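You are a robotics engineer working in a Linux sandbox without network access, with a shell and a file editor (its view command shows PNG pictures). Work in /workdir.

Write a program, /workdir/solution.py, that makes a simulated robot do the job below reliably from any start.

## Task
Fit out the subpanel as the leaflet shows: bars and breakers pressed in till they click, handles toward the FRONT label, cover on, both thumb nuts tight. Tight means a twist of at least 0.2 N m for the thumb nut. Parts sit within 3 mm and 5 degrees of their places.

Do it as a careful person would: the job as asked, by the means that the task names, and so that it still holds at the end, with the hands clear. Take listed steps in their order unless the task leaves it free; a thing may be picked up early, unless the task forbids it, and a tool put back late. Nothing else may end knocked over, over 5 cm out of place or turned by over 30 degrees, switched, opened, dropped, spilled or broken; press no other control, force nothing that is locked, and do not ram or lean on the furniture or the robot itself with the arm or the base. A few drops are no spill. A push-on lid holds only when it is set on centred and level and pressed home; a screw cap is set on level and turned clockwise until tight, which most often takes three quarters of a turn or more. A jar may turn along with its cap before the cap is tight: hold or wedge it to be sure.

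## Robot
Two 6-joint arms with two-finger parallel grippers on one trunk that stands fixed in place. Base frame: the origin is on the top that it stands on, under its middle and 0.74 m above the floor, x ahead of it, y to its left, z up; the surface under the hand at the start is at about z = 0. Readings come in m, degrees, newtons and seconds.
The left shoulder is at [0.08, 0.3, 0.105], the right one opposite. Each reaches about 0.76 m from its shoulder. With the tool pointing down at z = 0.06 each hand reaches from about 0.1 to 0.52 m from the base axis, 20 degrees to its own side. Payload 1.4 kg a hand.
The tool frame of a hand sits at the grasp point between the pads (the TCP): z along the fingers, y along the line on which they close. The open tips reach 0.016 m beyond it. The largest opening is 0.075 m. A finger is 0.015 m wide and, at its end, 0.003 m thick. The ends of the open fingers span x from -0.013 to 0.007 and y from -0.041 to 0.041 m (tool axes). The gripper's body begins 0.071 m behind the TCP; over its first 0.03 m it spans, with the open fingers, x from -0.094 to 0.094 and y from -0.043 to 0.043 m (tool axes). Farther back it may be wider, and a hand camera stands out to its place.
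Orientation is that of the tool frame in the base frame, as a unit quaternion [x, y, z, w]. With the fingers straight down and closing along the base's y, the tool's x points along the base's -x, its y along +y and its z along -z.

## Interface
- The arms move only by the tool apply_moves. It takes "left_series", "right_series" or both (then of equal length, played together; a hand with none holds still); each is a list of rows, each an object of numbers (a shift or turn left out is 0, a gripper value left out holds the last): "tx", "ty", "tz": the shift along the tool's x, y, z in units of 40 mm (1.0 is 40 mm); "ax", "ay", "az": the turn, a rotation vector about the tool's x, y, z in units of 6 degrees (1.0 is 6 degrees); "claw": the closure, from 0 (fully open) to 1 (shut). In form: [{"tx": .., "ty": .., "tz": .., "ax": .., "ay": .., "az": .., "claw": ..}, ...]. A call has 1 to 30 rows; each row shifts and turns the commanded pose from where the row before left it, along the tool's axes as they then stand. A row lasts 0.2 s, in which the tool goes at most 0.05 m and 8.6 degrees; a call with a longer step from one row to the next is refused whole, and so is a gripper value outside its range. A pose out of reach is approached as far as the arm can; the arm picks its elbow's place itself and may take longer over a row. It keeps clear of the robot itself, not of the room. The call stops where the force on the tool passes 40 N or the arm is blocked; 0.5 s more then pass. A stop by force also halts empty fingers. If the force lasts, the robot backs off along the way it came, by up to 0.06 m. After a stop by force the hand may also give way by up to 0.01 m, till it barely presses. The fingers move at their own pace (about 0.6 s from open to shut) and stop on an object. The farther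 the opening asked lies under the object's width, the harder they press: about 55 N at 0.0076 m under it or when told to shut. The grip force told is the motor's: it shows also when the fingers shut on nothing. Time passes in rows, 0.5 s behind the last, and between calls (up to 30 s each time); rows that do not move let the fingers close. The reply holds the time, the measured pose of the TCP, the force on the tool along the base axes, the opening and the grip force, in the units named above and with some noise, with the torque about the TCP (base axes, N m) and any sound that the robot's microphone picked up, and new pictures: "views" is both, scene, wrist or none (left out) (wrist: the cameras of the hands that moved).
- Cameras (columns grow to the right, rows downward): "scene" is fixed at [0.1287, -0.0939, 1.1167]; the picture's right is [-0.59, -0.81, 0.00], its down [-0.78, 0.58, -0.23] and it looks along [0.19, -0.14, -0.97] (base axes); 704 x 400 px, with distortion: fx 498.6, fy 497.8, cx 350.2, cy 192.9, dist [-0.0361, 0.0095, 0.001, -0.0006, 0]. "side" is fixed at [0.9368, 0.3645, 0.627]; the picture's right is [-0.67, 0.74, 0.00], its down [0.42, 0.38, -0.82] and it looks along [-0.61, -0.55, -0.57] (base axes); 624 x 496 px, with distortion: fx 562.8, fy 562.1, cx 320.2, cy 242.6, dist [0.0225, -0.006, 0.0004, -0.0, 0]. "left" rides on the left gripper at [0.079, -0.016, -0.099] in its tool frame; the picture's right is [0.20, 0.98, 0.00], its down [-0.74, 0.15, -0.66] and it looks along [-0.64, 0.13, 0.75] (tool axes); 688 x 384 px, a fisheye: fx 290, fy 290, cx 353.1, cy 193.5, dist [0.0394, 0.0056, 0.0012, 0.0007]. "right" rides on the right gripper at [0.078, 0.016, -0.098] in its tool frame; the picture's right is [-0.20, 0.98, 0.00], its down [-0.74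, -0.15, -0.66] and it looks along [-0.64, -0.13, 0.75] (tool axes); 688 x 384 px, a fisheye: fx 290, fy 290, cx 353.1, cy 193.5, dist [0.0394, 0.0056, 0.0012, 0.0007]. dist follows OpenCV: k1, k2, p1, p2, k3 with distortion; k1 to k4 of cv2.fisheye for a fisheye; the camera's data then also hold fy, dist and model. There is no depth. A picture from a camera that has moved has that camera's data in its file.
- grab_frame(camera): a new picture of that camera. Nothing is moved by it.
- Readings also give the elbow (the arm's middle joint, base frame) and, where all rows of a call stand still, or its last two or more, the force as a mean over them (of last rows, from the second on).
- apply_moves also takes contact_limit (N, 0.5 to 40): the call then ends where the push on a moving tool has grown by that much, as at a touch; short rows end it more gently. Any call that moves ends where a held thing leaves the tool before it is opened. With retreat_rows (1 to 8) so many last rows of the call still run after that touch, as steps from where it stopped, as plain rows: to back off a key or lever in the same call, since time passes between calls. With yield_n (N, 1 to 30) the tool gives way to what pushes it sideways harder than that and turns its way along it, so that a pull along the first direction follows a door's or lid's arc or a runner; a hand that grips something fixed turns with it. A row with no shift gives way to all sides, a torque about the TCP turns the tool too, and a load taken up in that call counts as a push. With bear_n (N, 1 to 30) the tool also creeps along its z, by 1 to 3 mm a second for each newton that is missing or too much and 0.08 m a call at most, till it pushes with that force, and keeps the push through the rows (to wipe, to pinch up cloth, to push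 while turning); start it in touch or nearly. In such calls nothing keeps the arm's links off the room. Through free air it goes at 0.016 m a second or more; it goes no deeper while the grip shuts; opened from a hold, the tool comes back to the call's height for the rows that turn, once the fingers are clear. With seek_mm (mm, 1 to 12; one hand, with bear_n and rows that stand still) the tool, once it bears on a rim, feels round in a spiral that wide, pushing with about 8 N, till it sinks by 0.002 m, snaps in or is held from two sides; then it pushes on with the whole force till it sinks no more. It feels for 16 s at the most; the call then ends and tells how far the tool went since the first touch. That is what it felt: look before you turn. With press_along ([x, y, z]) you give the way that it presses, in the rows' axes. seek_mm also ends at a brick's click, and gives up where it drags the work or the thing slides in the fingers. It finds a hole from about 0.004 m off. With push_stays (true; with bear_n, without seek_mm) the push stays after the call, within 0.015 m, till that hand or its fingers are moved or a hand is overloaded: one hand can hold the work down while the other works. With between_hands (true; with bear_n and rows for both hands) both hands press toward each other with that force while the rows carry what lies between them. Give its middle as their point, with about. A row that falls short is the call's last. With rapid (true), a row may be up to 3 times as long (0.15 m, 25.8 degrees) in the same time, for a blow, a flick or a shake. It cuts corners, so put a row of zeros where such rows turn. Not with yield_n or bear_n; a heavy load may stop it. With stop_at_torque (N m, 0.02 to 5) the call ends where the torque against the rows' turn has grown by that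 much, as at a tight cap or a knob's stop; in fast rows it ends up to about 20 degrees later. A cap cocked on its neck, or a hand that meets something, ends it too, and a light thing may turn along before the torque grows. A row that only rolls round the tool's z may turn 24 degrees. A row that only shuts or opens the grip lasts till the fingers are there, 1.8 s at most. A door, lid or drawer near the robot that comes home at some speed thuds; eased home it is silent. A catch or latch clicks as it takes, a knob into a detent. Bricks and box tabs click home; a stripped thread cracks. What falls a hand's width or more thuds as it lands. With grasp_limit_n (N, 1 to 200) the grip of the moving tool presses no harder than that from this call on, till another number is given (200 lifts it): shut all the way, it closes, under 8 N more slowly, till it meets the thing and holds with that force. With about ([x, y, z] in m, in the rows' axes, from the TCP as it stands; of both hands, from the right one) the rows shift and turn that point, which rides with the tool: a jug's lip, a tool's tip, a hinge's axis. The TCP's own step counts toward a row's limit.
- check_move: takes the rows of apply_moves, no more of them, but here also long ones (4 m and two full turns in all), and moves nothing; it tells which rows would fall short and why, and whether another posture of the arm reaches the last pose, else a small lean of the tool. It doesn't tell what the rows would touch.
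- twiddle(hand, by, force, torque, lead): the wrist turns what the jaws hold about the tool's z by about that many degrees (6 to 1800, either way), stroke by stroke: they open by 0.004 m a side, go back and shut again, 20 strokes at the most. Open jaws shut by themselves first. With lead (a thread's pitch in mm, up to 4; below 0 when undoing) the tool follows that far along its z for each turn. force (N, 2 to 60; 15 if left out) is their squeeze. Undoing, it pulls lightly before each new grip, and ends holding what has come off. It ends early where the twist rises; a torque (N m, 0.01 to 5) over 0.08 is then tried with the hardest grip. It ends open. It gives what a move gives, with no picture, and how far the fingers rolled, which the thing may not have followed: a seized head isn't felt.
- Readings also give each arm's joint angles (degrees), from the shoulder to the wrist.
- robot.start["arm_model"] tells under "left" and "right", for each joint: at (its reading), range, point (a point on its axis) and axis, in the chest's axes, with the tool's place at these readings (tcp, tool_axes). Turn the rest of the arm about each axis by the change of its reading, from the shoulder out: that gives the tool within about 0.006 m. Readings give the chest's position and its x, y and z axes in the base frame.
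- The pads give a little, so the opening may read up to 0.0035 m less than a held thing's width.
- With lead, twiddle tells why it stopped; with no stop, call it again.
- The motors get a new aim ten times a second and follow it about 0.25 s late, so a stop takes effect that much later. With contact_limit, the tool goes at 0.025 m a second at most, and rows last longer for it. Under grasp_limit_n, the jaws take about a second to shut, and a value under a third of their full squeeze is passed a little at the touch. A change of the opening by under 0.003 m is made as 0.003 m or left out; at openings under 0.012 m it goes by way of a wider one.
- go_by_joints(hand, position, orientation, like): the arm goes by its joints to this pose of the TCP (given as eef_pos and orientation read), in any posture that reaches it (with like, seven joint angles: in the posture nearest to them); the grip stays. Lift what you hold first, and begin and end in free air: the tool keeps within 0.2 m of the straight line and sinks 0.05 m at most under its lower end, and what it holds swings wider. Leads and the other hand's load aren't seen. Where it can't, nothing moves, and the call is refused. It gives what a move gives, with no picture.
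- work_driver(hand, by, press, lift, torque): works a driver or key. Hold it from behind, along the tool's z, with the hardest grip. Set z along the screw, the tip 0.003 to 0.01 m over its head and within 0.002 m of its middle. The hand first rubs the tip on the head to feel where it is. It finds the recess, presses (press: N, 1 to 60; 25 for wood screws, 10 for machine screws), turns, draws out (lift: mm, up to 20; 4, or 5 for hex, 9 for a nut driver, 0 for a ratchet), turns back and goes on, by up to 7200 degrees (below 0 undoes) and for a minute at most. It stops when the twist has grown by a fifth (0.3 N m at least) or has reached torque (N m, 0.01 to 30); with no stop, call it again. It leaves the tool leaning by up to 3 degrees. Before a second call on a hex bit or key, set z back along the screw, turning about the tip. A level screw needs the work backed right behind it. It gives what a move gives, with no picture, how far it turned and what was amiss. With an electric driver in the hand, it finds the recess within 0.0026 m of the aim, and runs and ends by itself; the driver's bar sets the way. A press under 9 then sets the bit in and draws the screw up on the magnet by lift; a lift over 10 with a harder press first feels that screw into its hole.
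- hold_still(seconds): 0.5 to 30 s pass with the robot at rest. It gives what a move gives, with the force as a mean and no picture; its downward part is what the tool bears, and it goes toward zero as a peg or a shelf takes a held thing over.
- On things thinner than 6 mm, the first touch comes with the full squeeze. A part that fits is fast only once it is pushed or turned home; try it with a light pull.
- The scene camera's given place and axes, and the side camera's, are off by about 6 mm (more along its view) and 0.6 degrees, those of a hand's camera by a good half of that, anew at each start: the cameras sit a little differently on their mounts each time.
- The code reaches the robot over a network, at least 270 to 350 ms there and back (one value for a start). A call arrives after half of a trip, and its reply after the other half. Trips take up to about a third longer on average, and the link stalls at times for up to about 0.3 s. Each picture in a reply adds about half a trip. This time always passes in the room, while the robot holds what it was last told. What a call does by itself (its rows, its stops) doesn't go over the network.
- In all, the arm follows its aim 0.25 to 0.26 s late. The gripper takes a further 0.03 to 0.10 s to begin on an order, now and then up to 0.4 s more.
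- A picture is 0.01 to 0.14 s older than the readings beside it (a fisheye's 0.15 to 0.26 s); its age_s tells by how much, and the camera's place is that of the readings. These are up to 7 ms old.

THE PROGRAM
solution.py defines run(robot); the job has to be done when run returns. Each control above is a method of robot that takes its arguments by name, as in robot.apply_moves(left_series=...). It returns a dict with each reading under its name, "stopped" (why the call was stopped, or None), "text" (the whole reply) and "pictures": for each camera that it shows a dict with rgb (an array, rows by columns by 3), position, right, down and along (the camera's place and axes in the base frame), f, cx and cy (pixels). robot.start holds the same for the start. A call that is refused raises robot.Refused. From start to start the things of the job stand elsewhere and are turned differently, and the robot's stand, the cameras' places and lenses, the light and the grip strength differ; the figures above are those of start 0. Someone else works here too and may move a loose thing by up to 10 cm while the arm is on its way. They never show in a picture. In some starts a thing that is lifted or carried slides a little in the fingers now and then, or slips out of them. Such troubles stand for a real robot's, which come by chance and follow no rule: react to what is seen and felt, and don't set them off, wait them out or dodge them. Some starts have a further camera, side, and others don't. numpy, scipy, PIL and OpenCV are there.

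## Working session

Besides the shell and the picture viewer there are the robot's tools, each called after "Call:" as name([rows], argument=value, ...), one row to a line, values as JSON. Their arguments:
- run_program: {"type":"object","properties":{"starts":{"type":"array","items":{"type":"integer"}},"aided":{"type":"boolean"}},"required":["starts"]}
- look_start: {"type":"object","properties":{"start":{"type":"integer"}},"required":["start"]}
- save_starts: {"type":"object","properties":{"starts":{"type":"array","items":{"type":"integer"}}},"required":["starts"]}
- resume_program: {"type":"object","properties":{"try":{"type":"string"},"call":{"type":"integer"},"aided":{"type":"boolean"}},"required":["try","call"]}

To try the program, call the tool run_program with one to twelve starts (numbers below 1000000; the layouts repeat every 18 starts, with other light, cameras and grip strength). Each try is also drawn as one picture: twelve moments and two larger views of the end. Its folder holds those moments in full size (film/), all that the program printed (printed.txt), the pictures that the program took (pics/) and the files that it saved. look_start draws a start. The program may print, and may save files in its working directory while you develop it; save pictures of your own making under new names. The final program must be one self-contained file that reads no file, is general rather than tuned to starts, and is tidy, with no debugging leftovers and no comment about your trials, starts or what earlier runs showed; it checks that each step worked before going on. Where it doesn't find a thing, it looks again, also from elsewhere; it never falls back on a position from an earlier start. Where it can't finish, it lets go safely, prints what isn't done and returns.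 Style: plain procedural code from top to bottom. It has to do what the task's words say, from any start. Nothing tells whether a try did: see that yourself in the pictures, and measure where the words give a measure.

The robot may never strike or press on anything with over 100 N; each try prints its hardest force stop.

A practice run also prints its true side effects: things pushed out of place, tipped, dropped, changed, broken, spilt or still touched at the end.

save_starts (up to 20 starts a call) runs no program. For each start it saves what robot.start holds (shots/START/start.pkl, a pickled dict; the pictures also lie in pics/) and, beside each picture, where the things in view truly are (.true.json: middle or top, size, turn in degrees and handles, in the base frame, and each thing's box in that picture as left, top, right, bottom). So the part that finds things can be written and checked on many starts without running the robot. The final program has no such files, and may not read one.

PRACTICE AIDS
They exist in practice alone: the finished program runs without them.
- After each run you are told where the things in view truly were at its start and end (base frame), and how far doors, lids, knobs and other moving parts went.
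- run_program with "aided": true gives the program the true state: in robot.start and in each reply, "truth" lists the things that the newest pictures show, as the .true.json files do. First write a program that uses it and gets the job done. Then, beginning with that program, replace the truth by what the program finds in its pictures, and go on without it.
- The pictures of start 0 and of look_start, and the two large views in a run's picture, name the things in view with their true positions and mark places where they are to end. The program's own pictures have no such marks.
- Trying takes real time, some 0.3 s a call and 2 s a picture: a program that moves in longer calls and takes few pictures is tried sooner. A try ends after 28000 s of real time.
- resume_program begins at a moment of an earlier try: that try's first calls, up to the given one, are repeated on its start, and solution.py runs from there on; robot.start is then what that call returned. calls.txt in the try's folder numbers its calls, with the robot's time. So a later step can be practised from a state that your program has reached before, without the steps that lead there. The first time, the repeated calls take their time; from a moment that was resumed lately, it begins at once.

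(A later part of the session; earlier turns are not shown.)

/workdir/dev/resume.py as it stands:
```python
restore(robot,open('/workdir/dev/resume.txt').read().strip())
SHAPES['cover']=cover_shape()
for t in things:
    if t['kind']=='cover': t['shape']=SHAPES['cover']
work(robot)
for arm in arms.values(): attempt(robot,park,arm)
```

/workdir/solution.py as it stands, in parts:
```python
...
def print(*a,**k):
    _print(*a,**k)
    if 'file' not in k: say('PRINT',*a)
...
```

```bash
cd /workdir && cat src/65_finding.py src/67_fallen.py
```

```text
# ---------------------------------------------------------------- finding things

POLE = np.array([-0.02, 0.0])


def stances_for(kind):
    """The poses in which a thing can rest on the table, the usual ones first."""
    turns = [np.eye(4)]
    if kind in PAINT:
        turns += [spin(Y, 90), spin(Y, -90), spin(X, 90), spin(X, -90)]
    elif kind in BARS:
        turns += [spin(X, 90), spin(X, 180), spin(Y, 90), spin(Y, -90)]
    elif kind == "nut":
        turns += [spin(X, 180), spin(Y, 90)]
    corners = [transform(turn, SHAPES[kind]["points"]) for turn in turns]
    return [shift(*-(c.max(0) + c.min(0))[:2] / 2, -c[:, Z].min()) @ turn for turn, c in zip(turns, corners)]


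def levelled(pose, stance):
    """The pose flat on the table, in this stance, that is nearest to a pose."""
    level = pose @ inv(stance)
    return shift(*level[:2, 3]) @ spin(Z, np.degrees(np.arctan2(level[1, 0], level[0, 0]))) @ stance


def is_round(kind, pose):
    """Whether a thing that rests so looks the same however it is turned on the table."""
    return kind == "nut" and abs(pose[Z, Z]) > 0.7


STANCES = {kind: stances_for(kind) for kind in SHAPES}


def misfit(seen, colour):
    """From 0 to 1: how unlike a colour, in light or shade, are the colours seen (relative to the table's)."""
    wanted = np.asarray(colour, np.float32) / np.float32(TABLE)
    light, wanted_light = seen.mean(-1, keepdims=True), wanted.mean(-1, keepdims=True)
    tint, wanted_tint = (seen - light) / (light + 0.15), (wanted - wanted_light) / (wanted_light + 0.15)
    share = (tint * wanted_tint).sum(-1, keepdims=True) / ((wanted_tint ** 2).sum(-1, keepdims=True) + 1e-6)
    off_tint = norm(tint - np.clip(share, 0.55, 1.3) * wanted_tint, axis=-1)
    lighter = np.log((light + 0.1) / (wanted_light + 0.1))
    off_light = np.maximum(-lighter - 0.65, (lighter - 0.25) * (wanted_light < 0.5))[..., 0]
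    return np.clip(np.maximum((off_tint - 0.08) / 0.22, off_light / 0.3), 0, 1)


def robot_spheres(camera):
    """Centres, in the camera's frame, and radii of spheres that cover the robot, save the camera's own hand."""
    spheres = [(*POLE, 0.02, 0.065)]
    for hand, arm in arms.items():
        chain = [link[:3, 3] for link in arm["parent"]["pose"] @ np.array(links(hand, arm["joints"]))]
        spheres += [(x, 0.3 * SIDE[hand] + y, 0, 0.035) for x in (0.025, 0.06) for y in np.linspace(-0.09, 0.09, 7)]
        joints = [chain[0] * (1, 1, 0), *chain[1:5]][:4 if camera["parent"] is arm else 5]
        spheres += [(*p, 0.06) for a, b in zip(joints, joints[1:]) for p in np.linspace(a, b, 7)]
        if camera["parent"] is not arm:
            spheres += [(*p, 0.025) for p in transform(where(arm), hand_points(hand, arm["width"])[::2])]
    spheres = np.array(spheres)
    centres = transform(inv(where(camera)), spheres[:, :3])
    outside = norm(centres, axis=1) > 1.2 * spheres[:, 3]
    return centres[outside], spheres[outside, 3]


def compare(picture, camera, without=()):
    """Set a picture against what is known: for each pixel, its colour and how far that is unexplained."""
    height, width = picture["rgb"].shape[:2]
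    pixels = np.stack(np.meshgrid(np.arange(width), np.arange(height)), -1).reshape(-1, 2).astype(float)
    rays, scene, eye = sight_lines(picture, pixels), scenery(camera, without), where(camera)
    depth, body, _, colour, _ = map(np.concatenate, zip(*(cast(scene, some) for some in np.array_split(rays, 12))))
    places = transform(eye, rays * depth[:, None])
    shown = in_picture(picture, pixels, 1) & (np.abs(places[:, :2] - (0.4, 0)) < (0.5, 0.85)).all(1) & (body != 0) & (body != 1)
    for sphere in zip(*robot_spheres(camera)):
        shown &= ~passes_near(rays, sphere[0][None], sphere[1])[:, 0]
    colours = cv2.GaussianBlur(picture["rgb"].astype(np.float32), (0, 0), 0.7).reshape(-1, 3)
    bare = colours[shown & (body < 0) & (np.abs(places[:, :2] - (0.3, 0)) < (0.25, 0.4)).all(1)]
    bare = bare if len(bare) > 500 else colours
    low, high = np.quantile(bare.sum(1), (0.5, 0.85))
    seen = colours / np.median(bare[(bare.sum(1) >= low) & (bare.sum(1) <= high)], 0)
    odd = misfit(seen, colour * np.where(body < 0, 1.15, 1)[:, None]) * shown
    return {"picture": picture, "camera": camera, "scene": scene, "eye": eye, "size": (height, width), "pixels": pixels,
            "rays": rays, "depth": depth, "body": body, "places": places, "shown": shown, "seen": seen, "odd": odd,
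            "grain": max(1.5, 0.0035 * picture["f"] / eye[Z, 3]), "merits": {}}


def top_view(shape, stance):
    """Some points of a shape that show from above, their colours, and a ring round it at its foot and top."""
    corners = transform(stance, shape["points"])
    spots = np.random.default_rng(0).uniform(corners.min(0), corners.max(0), (1500, 3))
    eye = shift(z=3.0) @ DOWN
    rays = transform(inv(eye), spots)
    rays /= norm(rays, axis=1, keepdims=True)
    coarse = {"shape": assemble([s for s in shape["solids"] if s["radius"] > 0.009])}
    depth, body, _, colour, _ = cast({"table": inv(eye), "bodies": [(coarse, inv(eye) @ stance)]}, rays)
    chosen = []
    for paint in np.unique(colour[body == 0], axis=0):
        alike = np.flatnonzero((body == 0) & (colour == paint).all(1))
        chosen += list(alike[:round(np.sqrt(len(alike)) * 0.8)])
    points = transform(eye, rays[chosen] * depth[chosen, None])
    border = np.array([(x, y) for x in (-1, -0.5, 0, 0.5, 1) for y in (-1, -0.5, 0, 0.5, 1) if 0.5 < abs(x * y) + max(abs(x), abs(y)) < 2])
    border = border[np.abs(border).max(1) == 1] * (corners.max(0)[:2] + 0.006)
    rings = [np.c_[border, np.full(len(border), z)] for z in (0, np.median(points[:, Z]))]
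    return np.concatenate([points, *rings]), colour[chosen]


def pixel_numbers(view, points):
    """Where points of the base frame fall in a view's arrays; the corner pixel stands for all outside."""
    pixels = np.rint(project(view["picture"], transform(inv(view["eye"]), points))).astype(int)
    return np.where(in_picture(view["picture"], pixels, 1), pixels @ (1, view["size"][1]), 0)


def free_of_solids(view, margin):
    """Which pixels lie more than a margin from every known thing and from every patch of plainly odd colour."""
    taken = ((view["body"] >= 0) | (view["odd"] > 0.9) | ~view["shown"]).reshape(view["size"]).astype(np.uint8)
    taken = cv2.morphologyEx(taken, cv2.MORPH_OPEN, np.ones((int(2 * view["grain"]) | 1,) * 2))
    return cv2.dilate(taken, np.ones((int(2 * margin) | 1,) * 2)) == 0


def busy(view):
    """From 0 to 1 for each pixel on the open table: how much fine detail it has."""
    light, grain = view["seen"].mean(1).reshape(view["size"]).astype(np.float32), view["grain"]
    soft = cv2.GaussianBlur(light, (0, 0), grain)
    detail = cv2.GaussianBlur(np.abs(light - soft) / (soft + 0.1), (0, 0), grain / 2)
    return (np.clip(detail / 0.06, 0, 1) * free_of_solids(view, 2 * grain)).ravel()


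def silvery(view):
    """From 0 to 1 for each pixel on the open table: how clearly it is in a narrow streak that is bluer than around."""
    colours, grain = 150 * view["seen"].reshape(*view["size"], 3).astype(np.float32), view["grain"]
    blue = cv2.GaussianBlur(blueness(colours), (0, 0), grain / 3) * free_of_solids(view, 3)
    blue -= cv2.morphologyEx(blue, cv2.MORPH_OPEN, np.ones((int(7 * grain) | 1,) * 2))
    return (np.clip((blue - 0.01) / 0.03, 0, 1) * free_of_solids(view, 3)).ravel()


def merit(view, colour):
    """For each pixel, how much speaks for a new surface of this colour there."""
    colour = tuple(colour)
    if colour not in view["merits"]:
        news = 0.2 * busy(view) + 0.9 * silvery(view) if colour == SILVER else view["odd"]
        view["merits"][colour] = (news - 1.6 * misfit(view["seen"], colour)) * view["shown"]
    return view["merits"][colour]


def rough_scores(view, guess, poses):
    """How well the colours seen suit a guess's top view at each of these poses: 1 at best."""
    points, colours = guess["top"]
    numbers = pixel_numbers(view, transform(poses, points).reshape(-1, 3)).reshape(len(poses), -1).T
    inside = sum(merit(view, colour)[row] for colour, row in zip(colours, numbers))
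    around = np.maximum(merit(view, guess["main colour"])[numbers[len(colours):]], 0).reshape(2, -1, len(poses))
    return inside / len(guess["telling"]) - 0.8 * around.min(0).mean(0)


def guesses_for(view, kind, shape, stance, places):
    """The places and turns at which a thing in this stance might lie, judged by colour alone."""
    points, colours = top_view(shape, stance)
    telling = np.flatnonzero((misfit(colours / TABLE, TABLE) > 0.5) | (kind == "silver") & (colours == SILVER).all(1))
    anchor = telling[norm(points[telling, :2], axis=1).argmin()]
    guess = {"kind": kind, "shape": shape, "stance": stance, "top": (points, colours), "telling": telling,
             "main colour": np.median(colours[telling], 0)}
    anchors = np.c_[places, np.full(len(places), points[anchor, Z])]
    places = places[merit(view, colours[anchor])[pixel_numbers(view, anchors)] > 0.4]
    if not len(places):
        return []
    count = 1 if is_round(kind, stance) else 72 if shape["radius"] > 0.1 else 36
    turns = spin(Z, np.arange(count) * 360 / count) @ shift(*-points[anchor, :2])
    scores = np.block([[rough_scores(view, guess, shift(*some.T) @ turn)
                        for some in np.array_split(places, len(places) // 2000 + 1)] for turn in turns])
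    guesses = []
    for quarter in np.array_split(np.arange(count), min(count, 4)):
        best, turn = scores[quarter].max(0), quarter[scores[quarter].argmax(0)]
        for _ in range(14):
            i = best.argmax()
            if best[i] > 0.25:
                guesses.append({**guess, "pose": shift(*places[i]) @ turns[turn[i]], "score": best[i]})
                best[norm(places - places[i], axis=1) < 0.02] = 0
    return guesses


def cover_up(view, shape, pose):
    """The pixels at which a shape with this pose in the camera would show, with its depth and colour there."""
    near = np.flatnonzero(passes_near(view["rays"], transform(pose, shape["middle"])[None], shape["radius"])[:, 0])
    depth, body, part, colour, normal = cast({**view["scene"], "bodies": [({"shape": shape}, pose)]}, view["rays"][near])
    colour[shape["radii"][part] * view["picture"]["f"] < 3 * depth] = shape["solids"][0]["colour"]
    colour[(colour == SILVER).all(1) & (normal @ view["scene"]["table"][:3, Z] < 0.7)] = TABLE
    shows = (body == 0) & (depth < view["depth"][near]) & view["shown"][near]
    return near[shows], depth[shows], colour[shows], shows.sum() / max((body == 0).sum(), 1)


def try_guess(view, guess):
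    """Fit a guess's edges, then reckon how much of the picture it explains. None if too little of it shows."""
    pose = guess["pose"] @ guess["stance"]
    turn = 0.01 if is_round(guess["kind"], pose) else 3 if guess["shape"]["radius"] > 0.1 else 6
    prior = on_table(pose, 3.5, turn) + spread(1.5, 1.5, 1.5, 0.7, 0.7, 0.7)
    fit = fit_pose(view["picture"], view["scene"], guess, inv(view["eye"]) @ pose, prior)
    if not fit:
        return None
    pixels, depth, colour, share = cover_up(view, guess["shape"], fit["pose"])
    corners = project(view["picture"], transform(fit["pose"], guess["shape"]["points"]))
    if share * in_picture(view["picture"], corners).mean() ** 2 < 0.65:
        return None
    wrong = misfit(view["seen"][pixels], colour)
    gains, telling = view["odd"][pixels] - wrong, misfit(colour / TABLE, TABLE)
    if guess["kind"] == "silver":
        telling = (colour == SILVER).all(1)
        gains = telling * (1.6 * np.maximum(merit(view, SILVER)[pixels], 0) - 0.6)
    return {**guess, **fit, "pixels": pixels, "depth": depth, "wrong": wrong, "gain": gains.sum(), "telling": telling.sum()}


def times_refuted(kind, pose):
    return sum(other == kind and norm(place - pose[:2, 3]) < 0.03 for other, place in room["refuted"])


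def is_convincing(view, found):
    """Whether a find fits well enough and stands clear of the known things.

    It has to fit the better the odder its stance is, the farther it lies from the enclosure, and where
    it lies deep in other clutter, such as a leaflet with its pictures of the parts.
    """
    shape, pose = found["shape"], levelled(view["eye"] @ found["pose"], found["stance"])
    needed = {"enclosure": 0.42, "cover": 0.55, "silver": 0.45}.get(found["kind"], 0.66) + 0.12 * (likelihood(found) == 0)
    needed += 0.05 * times_refuted(found["kind"], pose)
    if enclosure():
        needed += 1.5 * max(norm((pose - where(enclosure()))[:2, 3]) - 0.45, 0)
    if found["kind"] in (*BARS, "nut"):
        needed += 0.3 * (widen(room["fixed"], 0.02)[cells(pose[:3, 3])] > 0.155)
    if found["kind"] in ("enclosure", "cover"):
        coloured = found["wrong"].mean() < 0.35
    else:
        coloured = found["gain"] > 0.4 * found["telling"]
    core = 0.7 * shape["points"] + 0.3 * shape["middle"]
    under = map_things()[cells(transform(pose, core))]
    return found["support"] > needed and coloured and np.mean(under > 0.004) < 0.25


def identify(view, kind, pose):
    """Breakers differ only on top: the colour, and the turn from this pose in the camera, that suit the picture best."""
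    options = [(kind, 0)] + [(other, turn) for other in sorted(set(wanted_kinds())) for turn in (0, 180)
                             if kind in PAINT and family(other) == family(kind)]
    gains = []
    for other, turn in options:
        pixels, _, colour, _ = cover_up(view, SHAPES[other], pose @ spin(Z, turn))
        gains.append((view["odd"][pixels] - misfit(view["seen"][pixels], colour)).sum())
    gains[0] += 5 + 0.002 * len(pixels)
    return options[np.argmax(gains)]


def adopt(view, found):
    """Add a find to the known things, set flat on the table, and mark its pixels as explained."""
    kind, turn = identify(view, found["kind"], found["pose"])
    pose = levelled(view["eye"] @ found["pose"], found["stance"]) @ spin(Z, turn)
    thing = next((t for t in things if t["kind"] == kind and t["lost"] and not t["seated"]), None)
    if thing is None:
        thing = new_frame(None, pose, MODEL_ERROR, kind=kind, shape=SHAPES[kind], lost=True, seated=False, failures=[])
        things.append(thing)
    reset_frame(thing, None, pose, on_table(pose, 8, 0.01 if is_round(kind, pose) else 3))
    thing["fallen"] = False
    for other in things:
        other["lost"] &= other is not thing and not (other["parent"] is thing and other["seated"])
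    room["ground"].append(pose[:2, 3])
    sight(view["picture"], view["camera"], thing)
    view["scene"] = scenery(view["camera"])
    for key, values in (("odd", found["wrong"]), ("depth", found["depth"]), ("body", len(things) + 1)):
        view[key][found["pixels"]] = values
    view["merits"] = {}
    return thing


def loose_parts():
    return [t for t in things if not t["lost"] and not t["seated"] and t["kind"] != "enclosure"]


def family(kind):
    """The narrow breakers differ in little but their handles' colour, so one may be taken for another."""
    return "breaker" if kind in PAINT and kind != "green" else kind


def wanted_kinds():
    return [seat["kind"] for seat in seats if not seat["part"]]


def missing_kinds():
    """The kinds of which something may yet have to be found."""
    known, wanted = [family(part["kind"]) for part in loose_parts()], wanted_kinds()
    short = {kind for kind in wanted if known.count(family(kind)) < [*map(family, wanted)].count(family(kind))}
    return sorted(short) + ["enclosure"] * (not enclosure())


def enclosure():
    return next((t for t in things if t["kind"] == "enclosure" and not t["lost"]), None)


def places_around(middle, reach, step):
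    spans = [np.arange(m - r, m + r, step) for m, r in zip(middle, np.broadcast_to(reach, 2))]
    return np.stack(np.meshgrid(*spans), -1).reshape(-1, 2)


def likelihood(guess):
    """Parts mostly stand upright, sometimes lie on a side, and only seldom rest otherwise."""
    x, y, z = np.round(guess["stance"][Z, :3])
    on_side = x if guess["kind"] in PAINT else y * (guess["kind"] in BARS)
    return 1.0 if z > 0 else 0.5 * abs(on_side)


def may_rest(kind, stance):
    """Whether a stance is worth looking for: the odd ones once a part was lost, a bar on end only if it was left so."""
    lost = [where(thing) for thing in things if thing["lost"] and thing["kind"] == kind]
    if kind in BARS and abs(stance[Z, X]) > 0.9:
        return any(pose[Z, :3] @ stance[Z, :3] > 0.9 for pose in lost)
    return bool(lost) or len(room["in vain"]) > 20 or likelihood({"kind": kind, "stance": stance}) > 0


def all_guesses(view, kinds, places):
    return [guess for kind in sorted(set(kinds)) for stance in STANCES[kind] if may_rest(kind, stance)
            for guess in guesses_for(view, kind, SHAPES[kind], stance, places)]


def promise(guess):
    return guess["score"] + 0.5 * likelihood(guess)


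def find(view, kinds, places):
    """Look among these places for missing things of these kinds, the plainest first."""
    guesses = all_guesses(view, set(kinds) & set(missing_kinds()), places)
    for _ in range(20):
        guesses = sorted((g for g in guesses if g["kind"] in missing_kinds() and g["score"] > 0.25), key=promise, reverse=True)
        if not guesses:
            return
        reach = 0.4 * guesses[0]["shape"]["radius"] + 0.006
        near = [g for g in guesses if norm(g["pose"][:2, 3] - guesses[0]["pose"][:2, 3]) < reach]
        rivals = [g for k, g in enumerate(near) if sum(other["stance"] is g["stance"] for other in near[:k]) < 2][:8]
        guesses = [g for g in guesses if not any(g is rival for rival in rivals)]
        finds = [found for found in (try_guess(view, rival) for rival in rivals) if found]
        size = max([len(found["pixels"]) for found in finds], default=1)
        best = max(finds, key=lambda f: f["gain"] / size + f["support"] + 0.2 * likelihood(f), default=None)
        if best and is_convincing(view, best):
            adopt(view, best)
            for guess in guesses:
                guess["score"] = rough_scores(view, guess, guess["pose"][None])[0]
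# ---------------------------------------------------------------- finding a part that has fallen onto other things
# It may lie in any pose, so many poses are tried, and improved, against several views at once.

TUMBLED = spread(2, 2, 2, 3, 3, 3)


def aspect(picture, shape, turn, random):
    """How a shape looks when turned so: points on its faces, with colour and area, and points on its edges."""
    distance = 0.15 + 2 * shape["radius"]
    pose = shift(z=distance) @ turn @ shift(*-shape["middle"])
    frame, background = {"shape": shape}, {"table": shift(z=9.0) @ DOWN, "bodies": []}
    rays = np.c_[random.uniform(-1, 1, (2500, 2)) * shape["radius"], np.full(2500, distance)]
    rays /= norm(rays, axis=1, keepdims=True)
    depth, body, _, colour, _ = cast({**background, "bodies": [(frame, pose)]}, rays)
    hits = np.flatnonzero(body == 0)
    share = (colour[hits, :1] == colour[hits, 0]).sum(1) ** 0.5
    chosen = random.choice(len(hits), 48, p=1 / share / (1 / share).sum())
    areas = share[chosen] / share[chosen].sum() * 4 * len(hits) / len(rays)
    chosen, edges = hits[chosen], outline(picture, background, frame, pose, 1.5)
    rim = random.choice(len(edges["points"]), 64, len(edges["points"]) < 64)
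    return {"way": turn[Z, :3], "faces": transform(inv(pose), rays[chosen] * depth[chosen, None]), "areas": areas,
            "colours": colour[chosen], "edges": edges["points"][rim], "across": edges["across"][rim] @ turn[:2, :3],
            "length": len(edges["points"]) * 1.5 * distance / picture["f"] / shape["radius"]}


def aspects_of(picture, shape):
    """The aspects of a shape from all round, with its colours numbered. Areas and lengths go by its radius."""
    random, steps = np.random.default_rng(0), np.arange(0.5, 160)
    turns = spin(X, np.degrees(np.arccos(1 - steps / 80))) @ spin(Z, 137.5 * steps)
    every = [aspect(picture, shape, turn, random) for turn in turns]
    aspects = {key: np.array([one[key] for one in every]) for key in every[0]}
    palette, numbers = np.unique(aspects["colours"].reshape(-1, 3), axis=0, return_inverse=True)
    return {**aspects, "palette": palette, "colours": numbers.reshape(len(turns), -1), "shape": shape}


def blurred(view, palette, blur):
    """A view with the merit of each colour, and the slope of the brightness, at every pixel and at this blur."""
    merits = [(view["odd"] - 1.6 * misfit(view["seen"], colour)) * view["shown"] for colour in palette]
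    merits = [cv2.GaussianBlur(np.float32(sharp).reshape(view["size"]), (0, 0), blur / 2).ravel() for sharp in merits]
    slopes = colour_slopes({"rgb": view["picture"]["rgb"]}, blur).reshape(-1, 2, 4)[..., :3].sum(-1)
    return {**view, "merits": np.array(merits), "slopes": slopes}


def meet_view(view, points):
    """The pixels of points given in the camera's frame, their numbers in the view, and which of them would show."""
    pixels = project(view["picture"], points)
    numbers = np.where(in_picture(view["picture"], pixels, 1), np.rint(pixels).astype(int) @ (1, view["size"][1]), 0)
    return pixels, numbers, view["shown"][numbers] & (norm(points, axis=-1) < view["depth"][numbers] + 0.004)


def agreement(view, aspects, poses):
    """For each pose of a part: how far its colours explain a blurred view, and its edges are found there."""
    poses = inv(view["eye"]) @ poses
    ways = np.einsum("ki,kij->kj", transform(poses, [aspects["shape"]["middle"]])[:, 0], poses[:, :3, :3])
    k = (ways @ aspects["way"].T).argmax(1)
    _, numbers, shows = meet_view(view, transform(poses, aspects["faces"][k]))
    explained = (view["merits"][aspects["colours"][k], numbers] * shows * aspects["areas"][k]).sum(1)
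    pixels, numbers, shows = meet_view(view, transform(poses, aspects["edges"][k]))
    across = project(view["picture"], transform(poses, aspects["edges"][k] + 0.001 * aspects["across"][k])) - pixels
    slopes = view["slopes"][numbers]
    sharpness = np.abs((slopes * across).sum(-1)) / (norm(across, axis=-1) + 1e-9)
    found = np.minimum(sharpness / 0.3, 1) * (sharpness / (norm(slopes, axis=-1) + 1e-9)) ** 4
    return explained + ((0.14 * found - 0.04) * shows).mean(1) * aspects["length"][k]


def pose_scores(views, aspects, poses):
    return np.concatenate([np.mean([agreement(view, aspects, some) for view in views], 0)
                           for some in np.array_split(poses, len(poses) // 1000 + 1)])


def random_turns(random, sigmas):
    """Pure turns, each by a random rotation vector of about this size in degrees."""
    turns = np.tile(np.eye(4), (len(sigmas), 1, 1))
    turns[:, :3, :3] = Rotation.from_rotvec(random.normal(size=(len(sigmas), 3)) * sigmas, degrees=True).as_matrix()
    return turns


def first_poses(views, aspects, part, place, random):
    """Poses around a place that rest on what is known there.

    Some are any way round, with the part's most telling colour where the views show it; some are much as it last was.
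    """
    colour = PAINT.get(part["kind"], part["shape"]["solids"][0]["colour"])
    spots = places_around(place, 0.14, 0.004)
    spots = np.concatenate([np.c_[spots, np.full(len(spots), z)] for z in np.arange(0.002, 0.12, 0.004)])
    votes = np.zeros(len(spots))
    for view in views:
        _, numbers, shows = meet_view(view, transform(inv(view["eye"]), spots))
        votes += np.maximum(blurred(view, [colour], 3)["merits"][0, numbers], -0.3) * shows
    spots, marks = spots[np.argsort(-votes)], aspects["faces"][(aspects["palette"][aspects["colours"]] == colour).all(-1)]
    points, heights = random.choice(aspects["faces"].reshape(-1, 3), 150), map_things()
    lowest, highest, poses = -widen(-heights, 0.004), widen(heights, 0.008), []
    for _ in range(20):
        marked = (shift(*spots[(600 * random.random(2000) ** 2).astype(int)].T)
                  @ random_turns(random, np.full((2000, 3), 500)) @ shift(*-random.choice(marks, 2000).T))
        poses += [marked[(headroom(lowest, marked, points) > -0.007) & (headroom(highest, marked, points) < 0.008)]]
        moves = shift(*(place - where(part)[:2, 3] + 0.05 * random.normal(size=(400, 2))).T)
        poses += [moves @ where(part) @ random_turns(random, np.tile((18, 8, 15), (400, 1)))]
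        poses[-1][:, Z, 3] -= headroom(heights, poses[-1], points)
    return np.concatenate(poses)


def likeliest_pose(views, part, place):
    """The pose of a lost part, around a place, that suits the views best; and its score."""
    random, shape = np.random.default_rng(len(room["refuted"])), part["shape"]
    aspects = aspects_of(views[-1]["picture"], shape)
    poses = first_poses(views, aspects, part, place, random)
    for count, variants, rounds, blur in ((400, 8, 4, 5), (130, 12, 6, 3), (40, 20, 8, 2), (10, 40, 10, 1.3)):
        soft = [blurred(view, aspects["palette"], blur) for view in views]
        poses = poses[np.argsort(-pose_scores(soft, aspects, poses))[:count]]
        for _ in range(rounds):
            sizes = 0.0012 * blur * random.random((count * variants, 1)) * (random.random((count * variants, 6)) < 0.5)
            sizes[::variants] = 0
            pivots = shift(*random.choice(shape["points"], len(sizes)).T)
            turns = pivots @ random_turns(random, np.degrees(sizes[:, 3:] / shape["radius"])) @ inv(pivots)
            tries = np.repeat(poses, variants, 0) @ shift(*random.normal(0, sizes[:, :3]).T) @ turns
            scores = pose_scores(soft, aspects, tries).reshape(count, variants)
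            poses = tries[np.arange(count) * variants + scores.argmax(1)]
    return poses[scores.max(1).argmax()], scores.max()
```

```bash
cd /workdir && cat src/70_survey.py; cat build.py
```

```text
# ---------------------------------------------------------------- surveying the table

PARKED = np.array([130.0, 10.0, 78.0, 65.0, 0.0, 0.0])
UNSEEN_HEIGHT = 0.15


def parked_joints(arm):
    return PARKED * (SIDE[arm["hand"]], 1, 1, 1, 1, 1)


def is_parked(arm):
    return np.abs(arm["joints"] - parked_joints(arm)).max() < 15


def park(robot, arm):
    """Fold an arm up and swing it aside, out of the other's way and out of the scene camera's sight."""
    if not is_parked(arm):
        travel(robot, arm, tool_at(arm, parked_joints(arm)))


def take_turn(robot, arm):
    """Clear the table for one arm."""
    for other in arms.values():
        if other is not arm:
            park(robot, other)


def map_feet():
    """The heights of the robot's own fixed parts: the camera's mast and the arms' feet."""
    feet = [pillar(POLE, 0.058, 0.11), pillar(POLE - (0.01, 0), 0.03, 0.6)]
    for hand in SIDE:
        feet += [pillar(shoulder(hand)[:2], 0.03, 0.14),
                 box((0, 90), 300 * SIDE[hand] + np.array([-105, 105]), (0, 12), BLACK)["points"]]
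    return draw_blocks(feet)


def off_table(spots, shown, bare):
    """Which columns of the map lie beyond the table's ends: outward from where a broad strip shows no table."""
    shown, y = shown & (np.abs(spots[..., X] - 0.2) < 0.25), spots[0, :, Y]
    floor = (shown.sum(0) * CELL > 0.2) & ((shown & bare).sum(0) < 0.1 * shown.sum(0)) & (np.abs(y) > 0.41)
    floor = cv2.morphologyEx(np.uint8(floor[None]), cv2.MORPH_OPEN, np.ones((1, round(0.07 / CELL)), np.uint8))[0] > 0
    return (y < y[floor & (y < 0)].max(initial=-1) + 0.03) | (y > y[floor & (y > 0)].min(initial=1) - 0.03)


def map_clutter(view):
    """Heights to keep above: over what the scene picture shows but no known thing explains."""
    spots = MAP_CORNER + CELL * np.stack(np.indices(MAP_SIZE), -1)
    numbers = pixel_numbers(view, np.pad(spots, ((0, 0), (0, 0), (0, 1))))
    shown, known = view["shown"][numbers], (view["body"] >= 0)[numbers]
    bare = known | (misfit(view["seen"], np.multiply(TABLE, 1.3)) < 0.3)[numbers]
    odd = (np.maximum(view["odd"], busy(view))[numbers] > 0.75) & (spots[..., X] > 0.07)
    odd &= (widen(known.astype(np.uint8), 0.014) == 0) & ~off_table(spots, shown, bare)
    _, pieces, sizes, _ = cv2.connectedComponentsWithStats(odd.astype(np.uint8))
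    areas = sizes[:, cv2.CC_STAT_AREA] * CELL ** 2
    shadows = np.isin(np.arange(len(areas)), pieces[widen(known.astype(np.uint8), 0.02) > 0]) & (not missing_kinds())
    odd &= (areas > np.where(shadows, 12e-4, 1.5e-4))[pieces]
    solid_parts = 1 - widen(1 - widen(odd.astype(np.uint8), 0.026), 0.026)
    inward = cv2.distanceTransform(solid_parts, cv2.DIST_L2, 3) * CELL
    heights = np.minimum(0.09 + 1.5 * inward, 0.3) * solid_parts
    heights = np.maximum(heights, ~shown * np.select([spots[..., X] > 0.25, spots[..., X] > 0.15], [UNSEEN_HEIGHT, 0.035]))
    room["fixed"] = np.maximum(heights, map_feet()).astype(np.float32)
    _, _, sizes, middles = cv2.connectedComponentsWithStats(solid_parts)
    view["specks"] = MAP_CORNER + CELL * middles[sizes[:, 2:4].max(1) * CELL < 0.13, ::-1]


def overview(robot):
    """Park both arms and take in the whole table from the scene camera."""
    for arm in arms.values():
        park(robot, arm)
    picture = robot.grab_frame(camera="scene")["pictures"]["scene"]
    for thing in things:
        fit = not thing["lost"] and sight(picture, cameras["scene"], thing)
        if thing is enclosure() and not (fit and fit["good"]) and "cover" not in missing_kinds():
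            lose(thing)
    view = compare(picture, cameras["scene"])
    find(view, ["enclosure"], places_around((0.35, 0), (0.3, 0.65), 0.01))
    find(view, ["cover"], places_around((0.35, 0), (0.3, 0.65), 0.005))
    map_clutter(view)
    return view


def viewpoint(arm, place, roll):
    """A clear pose of the tool that aims at a place from about a hand's length, as upright as can be; or None."""
    points = load_points(arm, 0.075)
    outward = place[:2] - shoulder(arm["hand"])[:2]
    heading = spin(Z, np.degrees(np.arctan2(outward[1], outward[0])))
    leans, turns, gaps = (a.ravel() for a in np.meshgrid(np.arange(0.0, 56, 4), (0, -30, 30, -60, 60), (0.11, 0.14, 0.18)))
    poses = shift(*place[:2], 0.02) @ heading @ spin(Y, -leans) @ spin(Z, roll + turns) @ DOWN @ shift(z=-gaps)
    joints = joints_for(arm, poses)
    clear = headroom(widen(height_map(), 0.025), poses, points) > 0.015
    clear &= self_clearance(arm, joints, points) > 0.02
    cost = np.where(clear & (room_in_joints(joints) > 2), leans + np.abs(turns) / 3 + 200 * gaps, np.inf)
    return poses[cost.argmin()] if np.isfinite(cost.min()) else None


def visit(robot, arm, place, roll):
    """Take a picture of a place with a hand's camera; None if the arm can't get there."""
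    pose = viewpoint(arm, place, roll)
    if pose is None or find_way(arm, pose) is None:
        return None
    take_turn(robot, arm)
    travel(robot, arm, pose, claw=None if arm["holds"] else 0.0)
    return look(robot, arm)[0]


def view_of(robot, place, roll):
    """A view of a place from the camera of the nearest hand that can get there, or None."""
    for arm in sorted(arms.values(), key=lambda a: norm(place - shoulder(a["hand"])[:2])):
        picture = visit(robot, arm, place, roll)
        if picture:
            return compare(picture, cameras[arm["hand"]])
    return None


def inspect(robot, place, roll):
    """Look for missing things on the table around a place."""
    view = view_of(robot, place, roll)
    if view:
        find(view, missing_kinds(), places_around(place, 0.15, 0.004))


def recover(robot, whole, part, place):
    """Look from all sides for a lost part that may lie on or against other things around a place."""
    for _ in range(2):
        keep_above(place, 0.15)
        views = [whole]
        for view in filter(None, (view_of(robot, place, roll) for roll in (0, 70, -70, 130, -130))):
            views.append({key: view[key] for key in ("picture", "eye", "size", "shown", "depth", "seen", "odd")})
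        pose, score = likeliest_pose(views, part, place)
        if len(views) > 2 and score > (1.0 if part["kind"] == "nut" else 0.5) + 0.1 * times_refuted(part["kind"], pose):
            reset_frame(part, None, pose, TUMBLED)
            part.update(lost=False, fallen=True)
        if not part["lost"] or norm(pose[:2, 3] - place) < 0.04:
            return
        place = pose[:2, 3]


def calibrate(robot):
    """Let each arm see the enclosure from three sides, which tells the filter how that arm errs."""
    for hand, arm in arms.items():
        for along, roll in ((0.1, 0), (0.05, 60), (0.12, -60)):
            visit(robot, arm, transform(where(enclosure()), (-SIDE[hand] * along, 0, 0)), roll)


def list_leads(view, comb):
    """Places worth a look, the likeliest first, each with the kind expected there or None.

    They are where the scene picture suggests a missing thing, where one was lost and, to comb the table, everywhere.
    """
    middle = where(enclosure())[:2, 3] if enclosure() else np.array([0.3, -0.1])
    guesses = all_guesses(view, missing_kinds(), places_around((0.33, 0), (0.28, 0.7), 0.005))
    last_seen = [(last_place(t), t["kind"]) for t in things if t["lost"] and not t["seated"]]
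    leads = [(g["pose"][:2, 3], g["kind"], g["score"]) for g in guesses]
    leads += [(place, None, 1.0) for place in view["specks"]] + [(place, kind, 0.2) for place, kind in last_seen]
    if comb:
        leads += [(place, None, 0.8 * ~view["shown"][pixel_numbers(view, [[*place, 0.0]])[0]])
                  for place in places_around(middle + (0.05, 0.06), (0.19, 0.42), 0.125)]
    doubts = [3 * max(norm(place - middle), 0.33) - score - any(norm(place - p) < 0.13 for p, _ in last_seen)
              + 0.5 * sum(norm(place - p) < 0.07 for p in room["in vain"]) for place, _, score in leads]
    return [leads[k][:2] for k in np.argsort(doubts)]


def survey(robot):
    """Find whatever is missing: follow the scene camera's leads with a hand's camera, then comb the table."""
    for part in loose_parts():
        part["lost"] = not is_held(part) and part["kind"] not in wanted_kinds()
    view = overview(robot)
    if enclosure() and not room["calibrated"]:
        calibrate(robot)
        room["calibrated"] = True
    for attempt, roll in enumerate((0, 60, -60)):
        if not missing_kinds():
            break
        visited = []
        for place, kind in list_leads(view, comb=attempt > 0):
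            missing, known = missing_kinds(), [where(part)[:2, 3] for part in loose_parts()]
            fresh = all(norm(place - p) > 0.07 for p in visited) and all(norm(place - p) > 0.03 for p in known)
            if fresh and len(visited) < 10 + 8 * attempt and (kind in missing if kind else missing):
                inspect(robot, place, roll)
                visited.append(place)
                if len(loose_parts()) == len(known) and missing_kinds() == missing:
                    room["in vain"].append(place)
        for part in things:
            if part["lost"] and not part["seated"] and part["kind"] in missing_kinds() and enclosure():
                inside = transform(where(enclosure()), (0.18 * attempt - 0.27, 0, 0))[:2]
                recover(robot, view, part, inside if attempt else last_place(part))
        view = overview(robot)
    room["surveyed"] = True


import sys,glob
parts=[open(f).read() for f in sorted(glob.glob('/workdir/src/*.py'))]
text=''.join(parts).rstrip()+'\n'
for f in sys.argv[1:]: text+='\n\n'+open('/workdir/dev/'+f+'.py').read()
open('/workdir/solution.py','w').write(text);compile(text,'solution.py','exec');print(len(text.splitlines()),'lines')
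```

```bash
cd /workdir && python build.py && awk 'length>120{print FILENAME":"FNR": "$0}' src/*.py; cat > dev/lint.py <<'E'
import ast,re,collections
src=open('/workdir/solution.py').read();T=ast.parse(src)
names=collections.Counter(n.id for n in ast.walk(T) if isinstance(n,ast.Name) and isinstance(n.ctx,ast.Load))
for n in T.body:
    if isinstance(n,ast.FunctionDef):
        if not names[n.name] and n.name!='run': print('unused def',n.name)
        used={m.id for m in ast.walk(n) if isinstance(m,ast.Name) and isinstance(m.ctx,ast.Load)}
        for a in n.args.args:
            if a.arg not in used: print('unused arg',n.name,a.arg)
        for m in ast.walk(n):
            if isinstance(m,ast.Name) and isinstance(m.ctx,ast.Store) and m.id not in used and m.id!='_': print('unused local',n.name,m.id)
        top={x.name for x in T.body if isinstance(x,ast.FunctionDef)}
        sh={m.id for m in ast.walk(n) if isinstance(m,ast.Name) and isinstance(m.ctx,ast.Store)}|{a.arg for a in n.args.args}
        if sh&top: print('shadows',n.name,sh&top)
    if isinstance(n,ast.Assign):
        for m in ast.walk(n):
            if isinstance(m,ast.Name) and isinstance(m.ctx,ast.Store) and not names[m.id]: print('unused const',m.id)
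keys=collections.Counter(re.findall(r'"([a-z _]+)"',src));print('keys once',[k for k,v in keys.items() if v==1 and len(k)<14])
L=src.splitlines()
for i,l in enumerate(L):
    if l.startswith('# -----') and (L[i-1] or L[i-2] or not L[i-3]) : print('spacing',i+1,l[-30:])
E
python dev/lint.py
```

```text
2536 lines
src/40_vision.py:211:     gap = np.clip(frame["shape"]["radius"] * picture["f"] / norm(transform(guess, frame["shape"]["middle"])) / 35, 1.5, 5)
src/55_motion.py:171:     for thing in sorted(others, key=lambda t: norm(relative(t, camera)[0][:3, 3]) / t["shape"]["radius"])[:4 - len(wanted)]:
src/60_grasps.py:60:     places += [("cover", 2, shift(z=0.052)), ("nut", 3, shift(-0.15, -0.064, 0.055)), ("nut", 3, shift(0.15, 0.064, 0.055))]
src/65_finding.py:68:     shown = in_picture(picture, pixels, 1) & (np.abs(places[:, :2] - (0.4, 0)) < (0.5, 0.85)).all(1) & (body != 0) & (body != 1)
src/65_finding.py:96:     border = np.array([(x, y) for x in (-1, -0.5, 0, 0.5, 1) for y in (-1, -0.5, 0, 0.5, 1) if 0.5 < abs(x * y) + max(abs(x), abs(y)) < 2])
src/65_finding.py:178:     depth, body, part, colour, normal = cast({**view["scene"], "bodies": [({"shape": shape}, pose)]}, view["rays"][near])
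src/65_finding.py:202:     return {**guess, **fit, "pixels": pixels, "depth": depth, "wrong": wrong, "gain": gains.sum(), "telling": telling.sum()}
src/65_finding.py:216:     needed = {"enclosure": 0.42, "cover": 0.55, "silver": 0.45}.get(found["kind"], 0.66) + 0.12 * (likelihood(found) == 0)
src/65_finding.py:232:     """Breakers differ only on top: the colour, and the turn from this pose in the camera, that suit the picture best."""
src/65_finding.py:321:         guesses = sorted((g for g in guesses if g["kind"] in missing_kinds() and g["score"] > 0.25), key=promise, reverse=True)
src/67_fallen.py:90:     spots, marks = spots[np.argsort(-votes)], aspects["faces"][(aspects["palette"][aspects["colours"]] == colour).all(-1)]
src/70_survey.py:60:     heights = np.maximum(heights, ~shown * np.select([spots[..., X] > 0.25, spots[..., X] > 0.15], [UNSEEN_HEIGHT, 0.035]))
src/70_survey.py:87:     leans, turns, gaps = (a.ravel() for a in np.meshgrid(np.arange(0.0, 56, 4), (0, -30, 30, -60, 60), (0.11, 0.14, 0.18)))
src/75_planning.py:20:     """A bar's pose in the enclosure, tipped up about its leading corner, which lies so far inside and above its place."""
src/75_planning.py:118:     return sum(0.3 * (hand == arm["hand"]) * (1 + 2 * (number == grasp["number"])) for hand, number in subject["failures"])
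src/75_planning.py:158:     """The cheapest way to begin with a part: its arm, its grasp, how the fingers lean and, for a nut, from which side."""
src/75_planning.py:232:     return goals[costs.argmin()] if np.isfinite(costs.min(initial=np.inf)) else {"seat": None, "pose": part["taken from"]}
shadows inverse {'lift'}
shadows outline {'run'}
shadows hand_points {'outline'}
shadows paced {'column'}
shadows survey {'attempt'}
shadows settle_on {'attempt'}
shadows line_up {'attempt'}
keys once ['left', '_eef_pos', '_orientation', 'position', 'down', 'along', '_width', 'dist', 'agreed', ' ', 'pop', 'tx', 'ty', 'tz', 'ax', 'ay', 'az', 'claw', '_series', 'told', 'wrist', 'places', 'breaker', '_wrist_torque']
spacing 16 ------------------------ poses
spacing 1510 t has fallen onto other things
spacing 2442 ---------------------- the job
```

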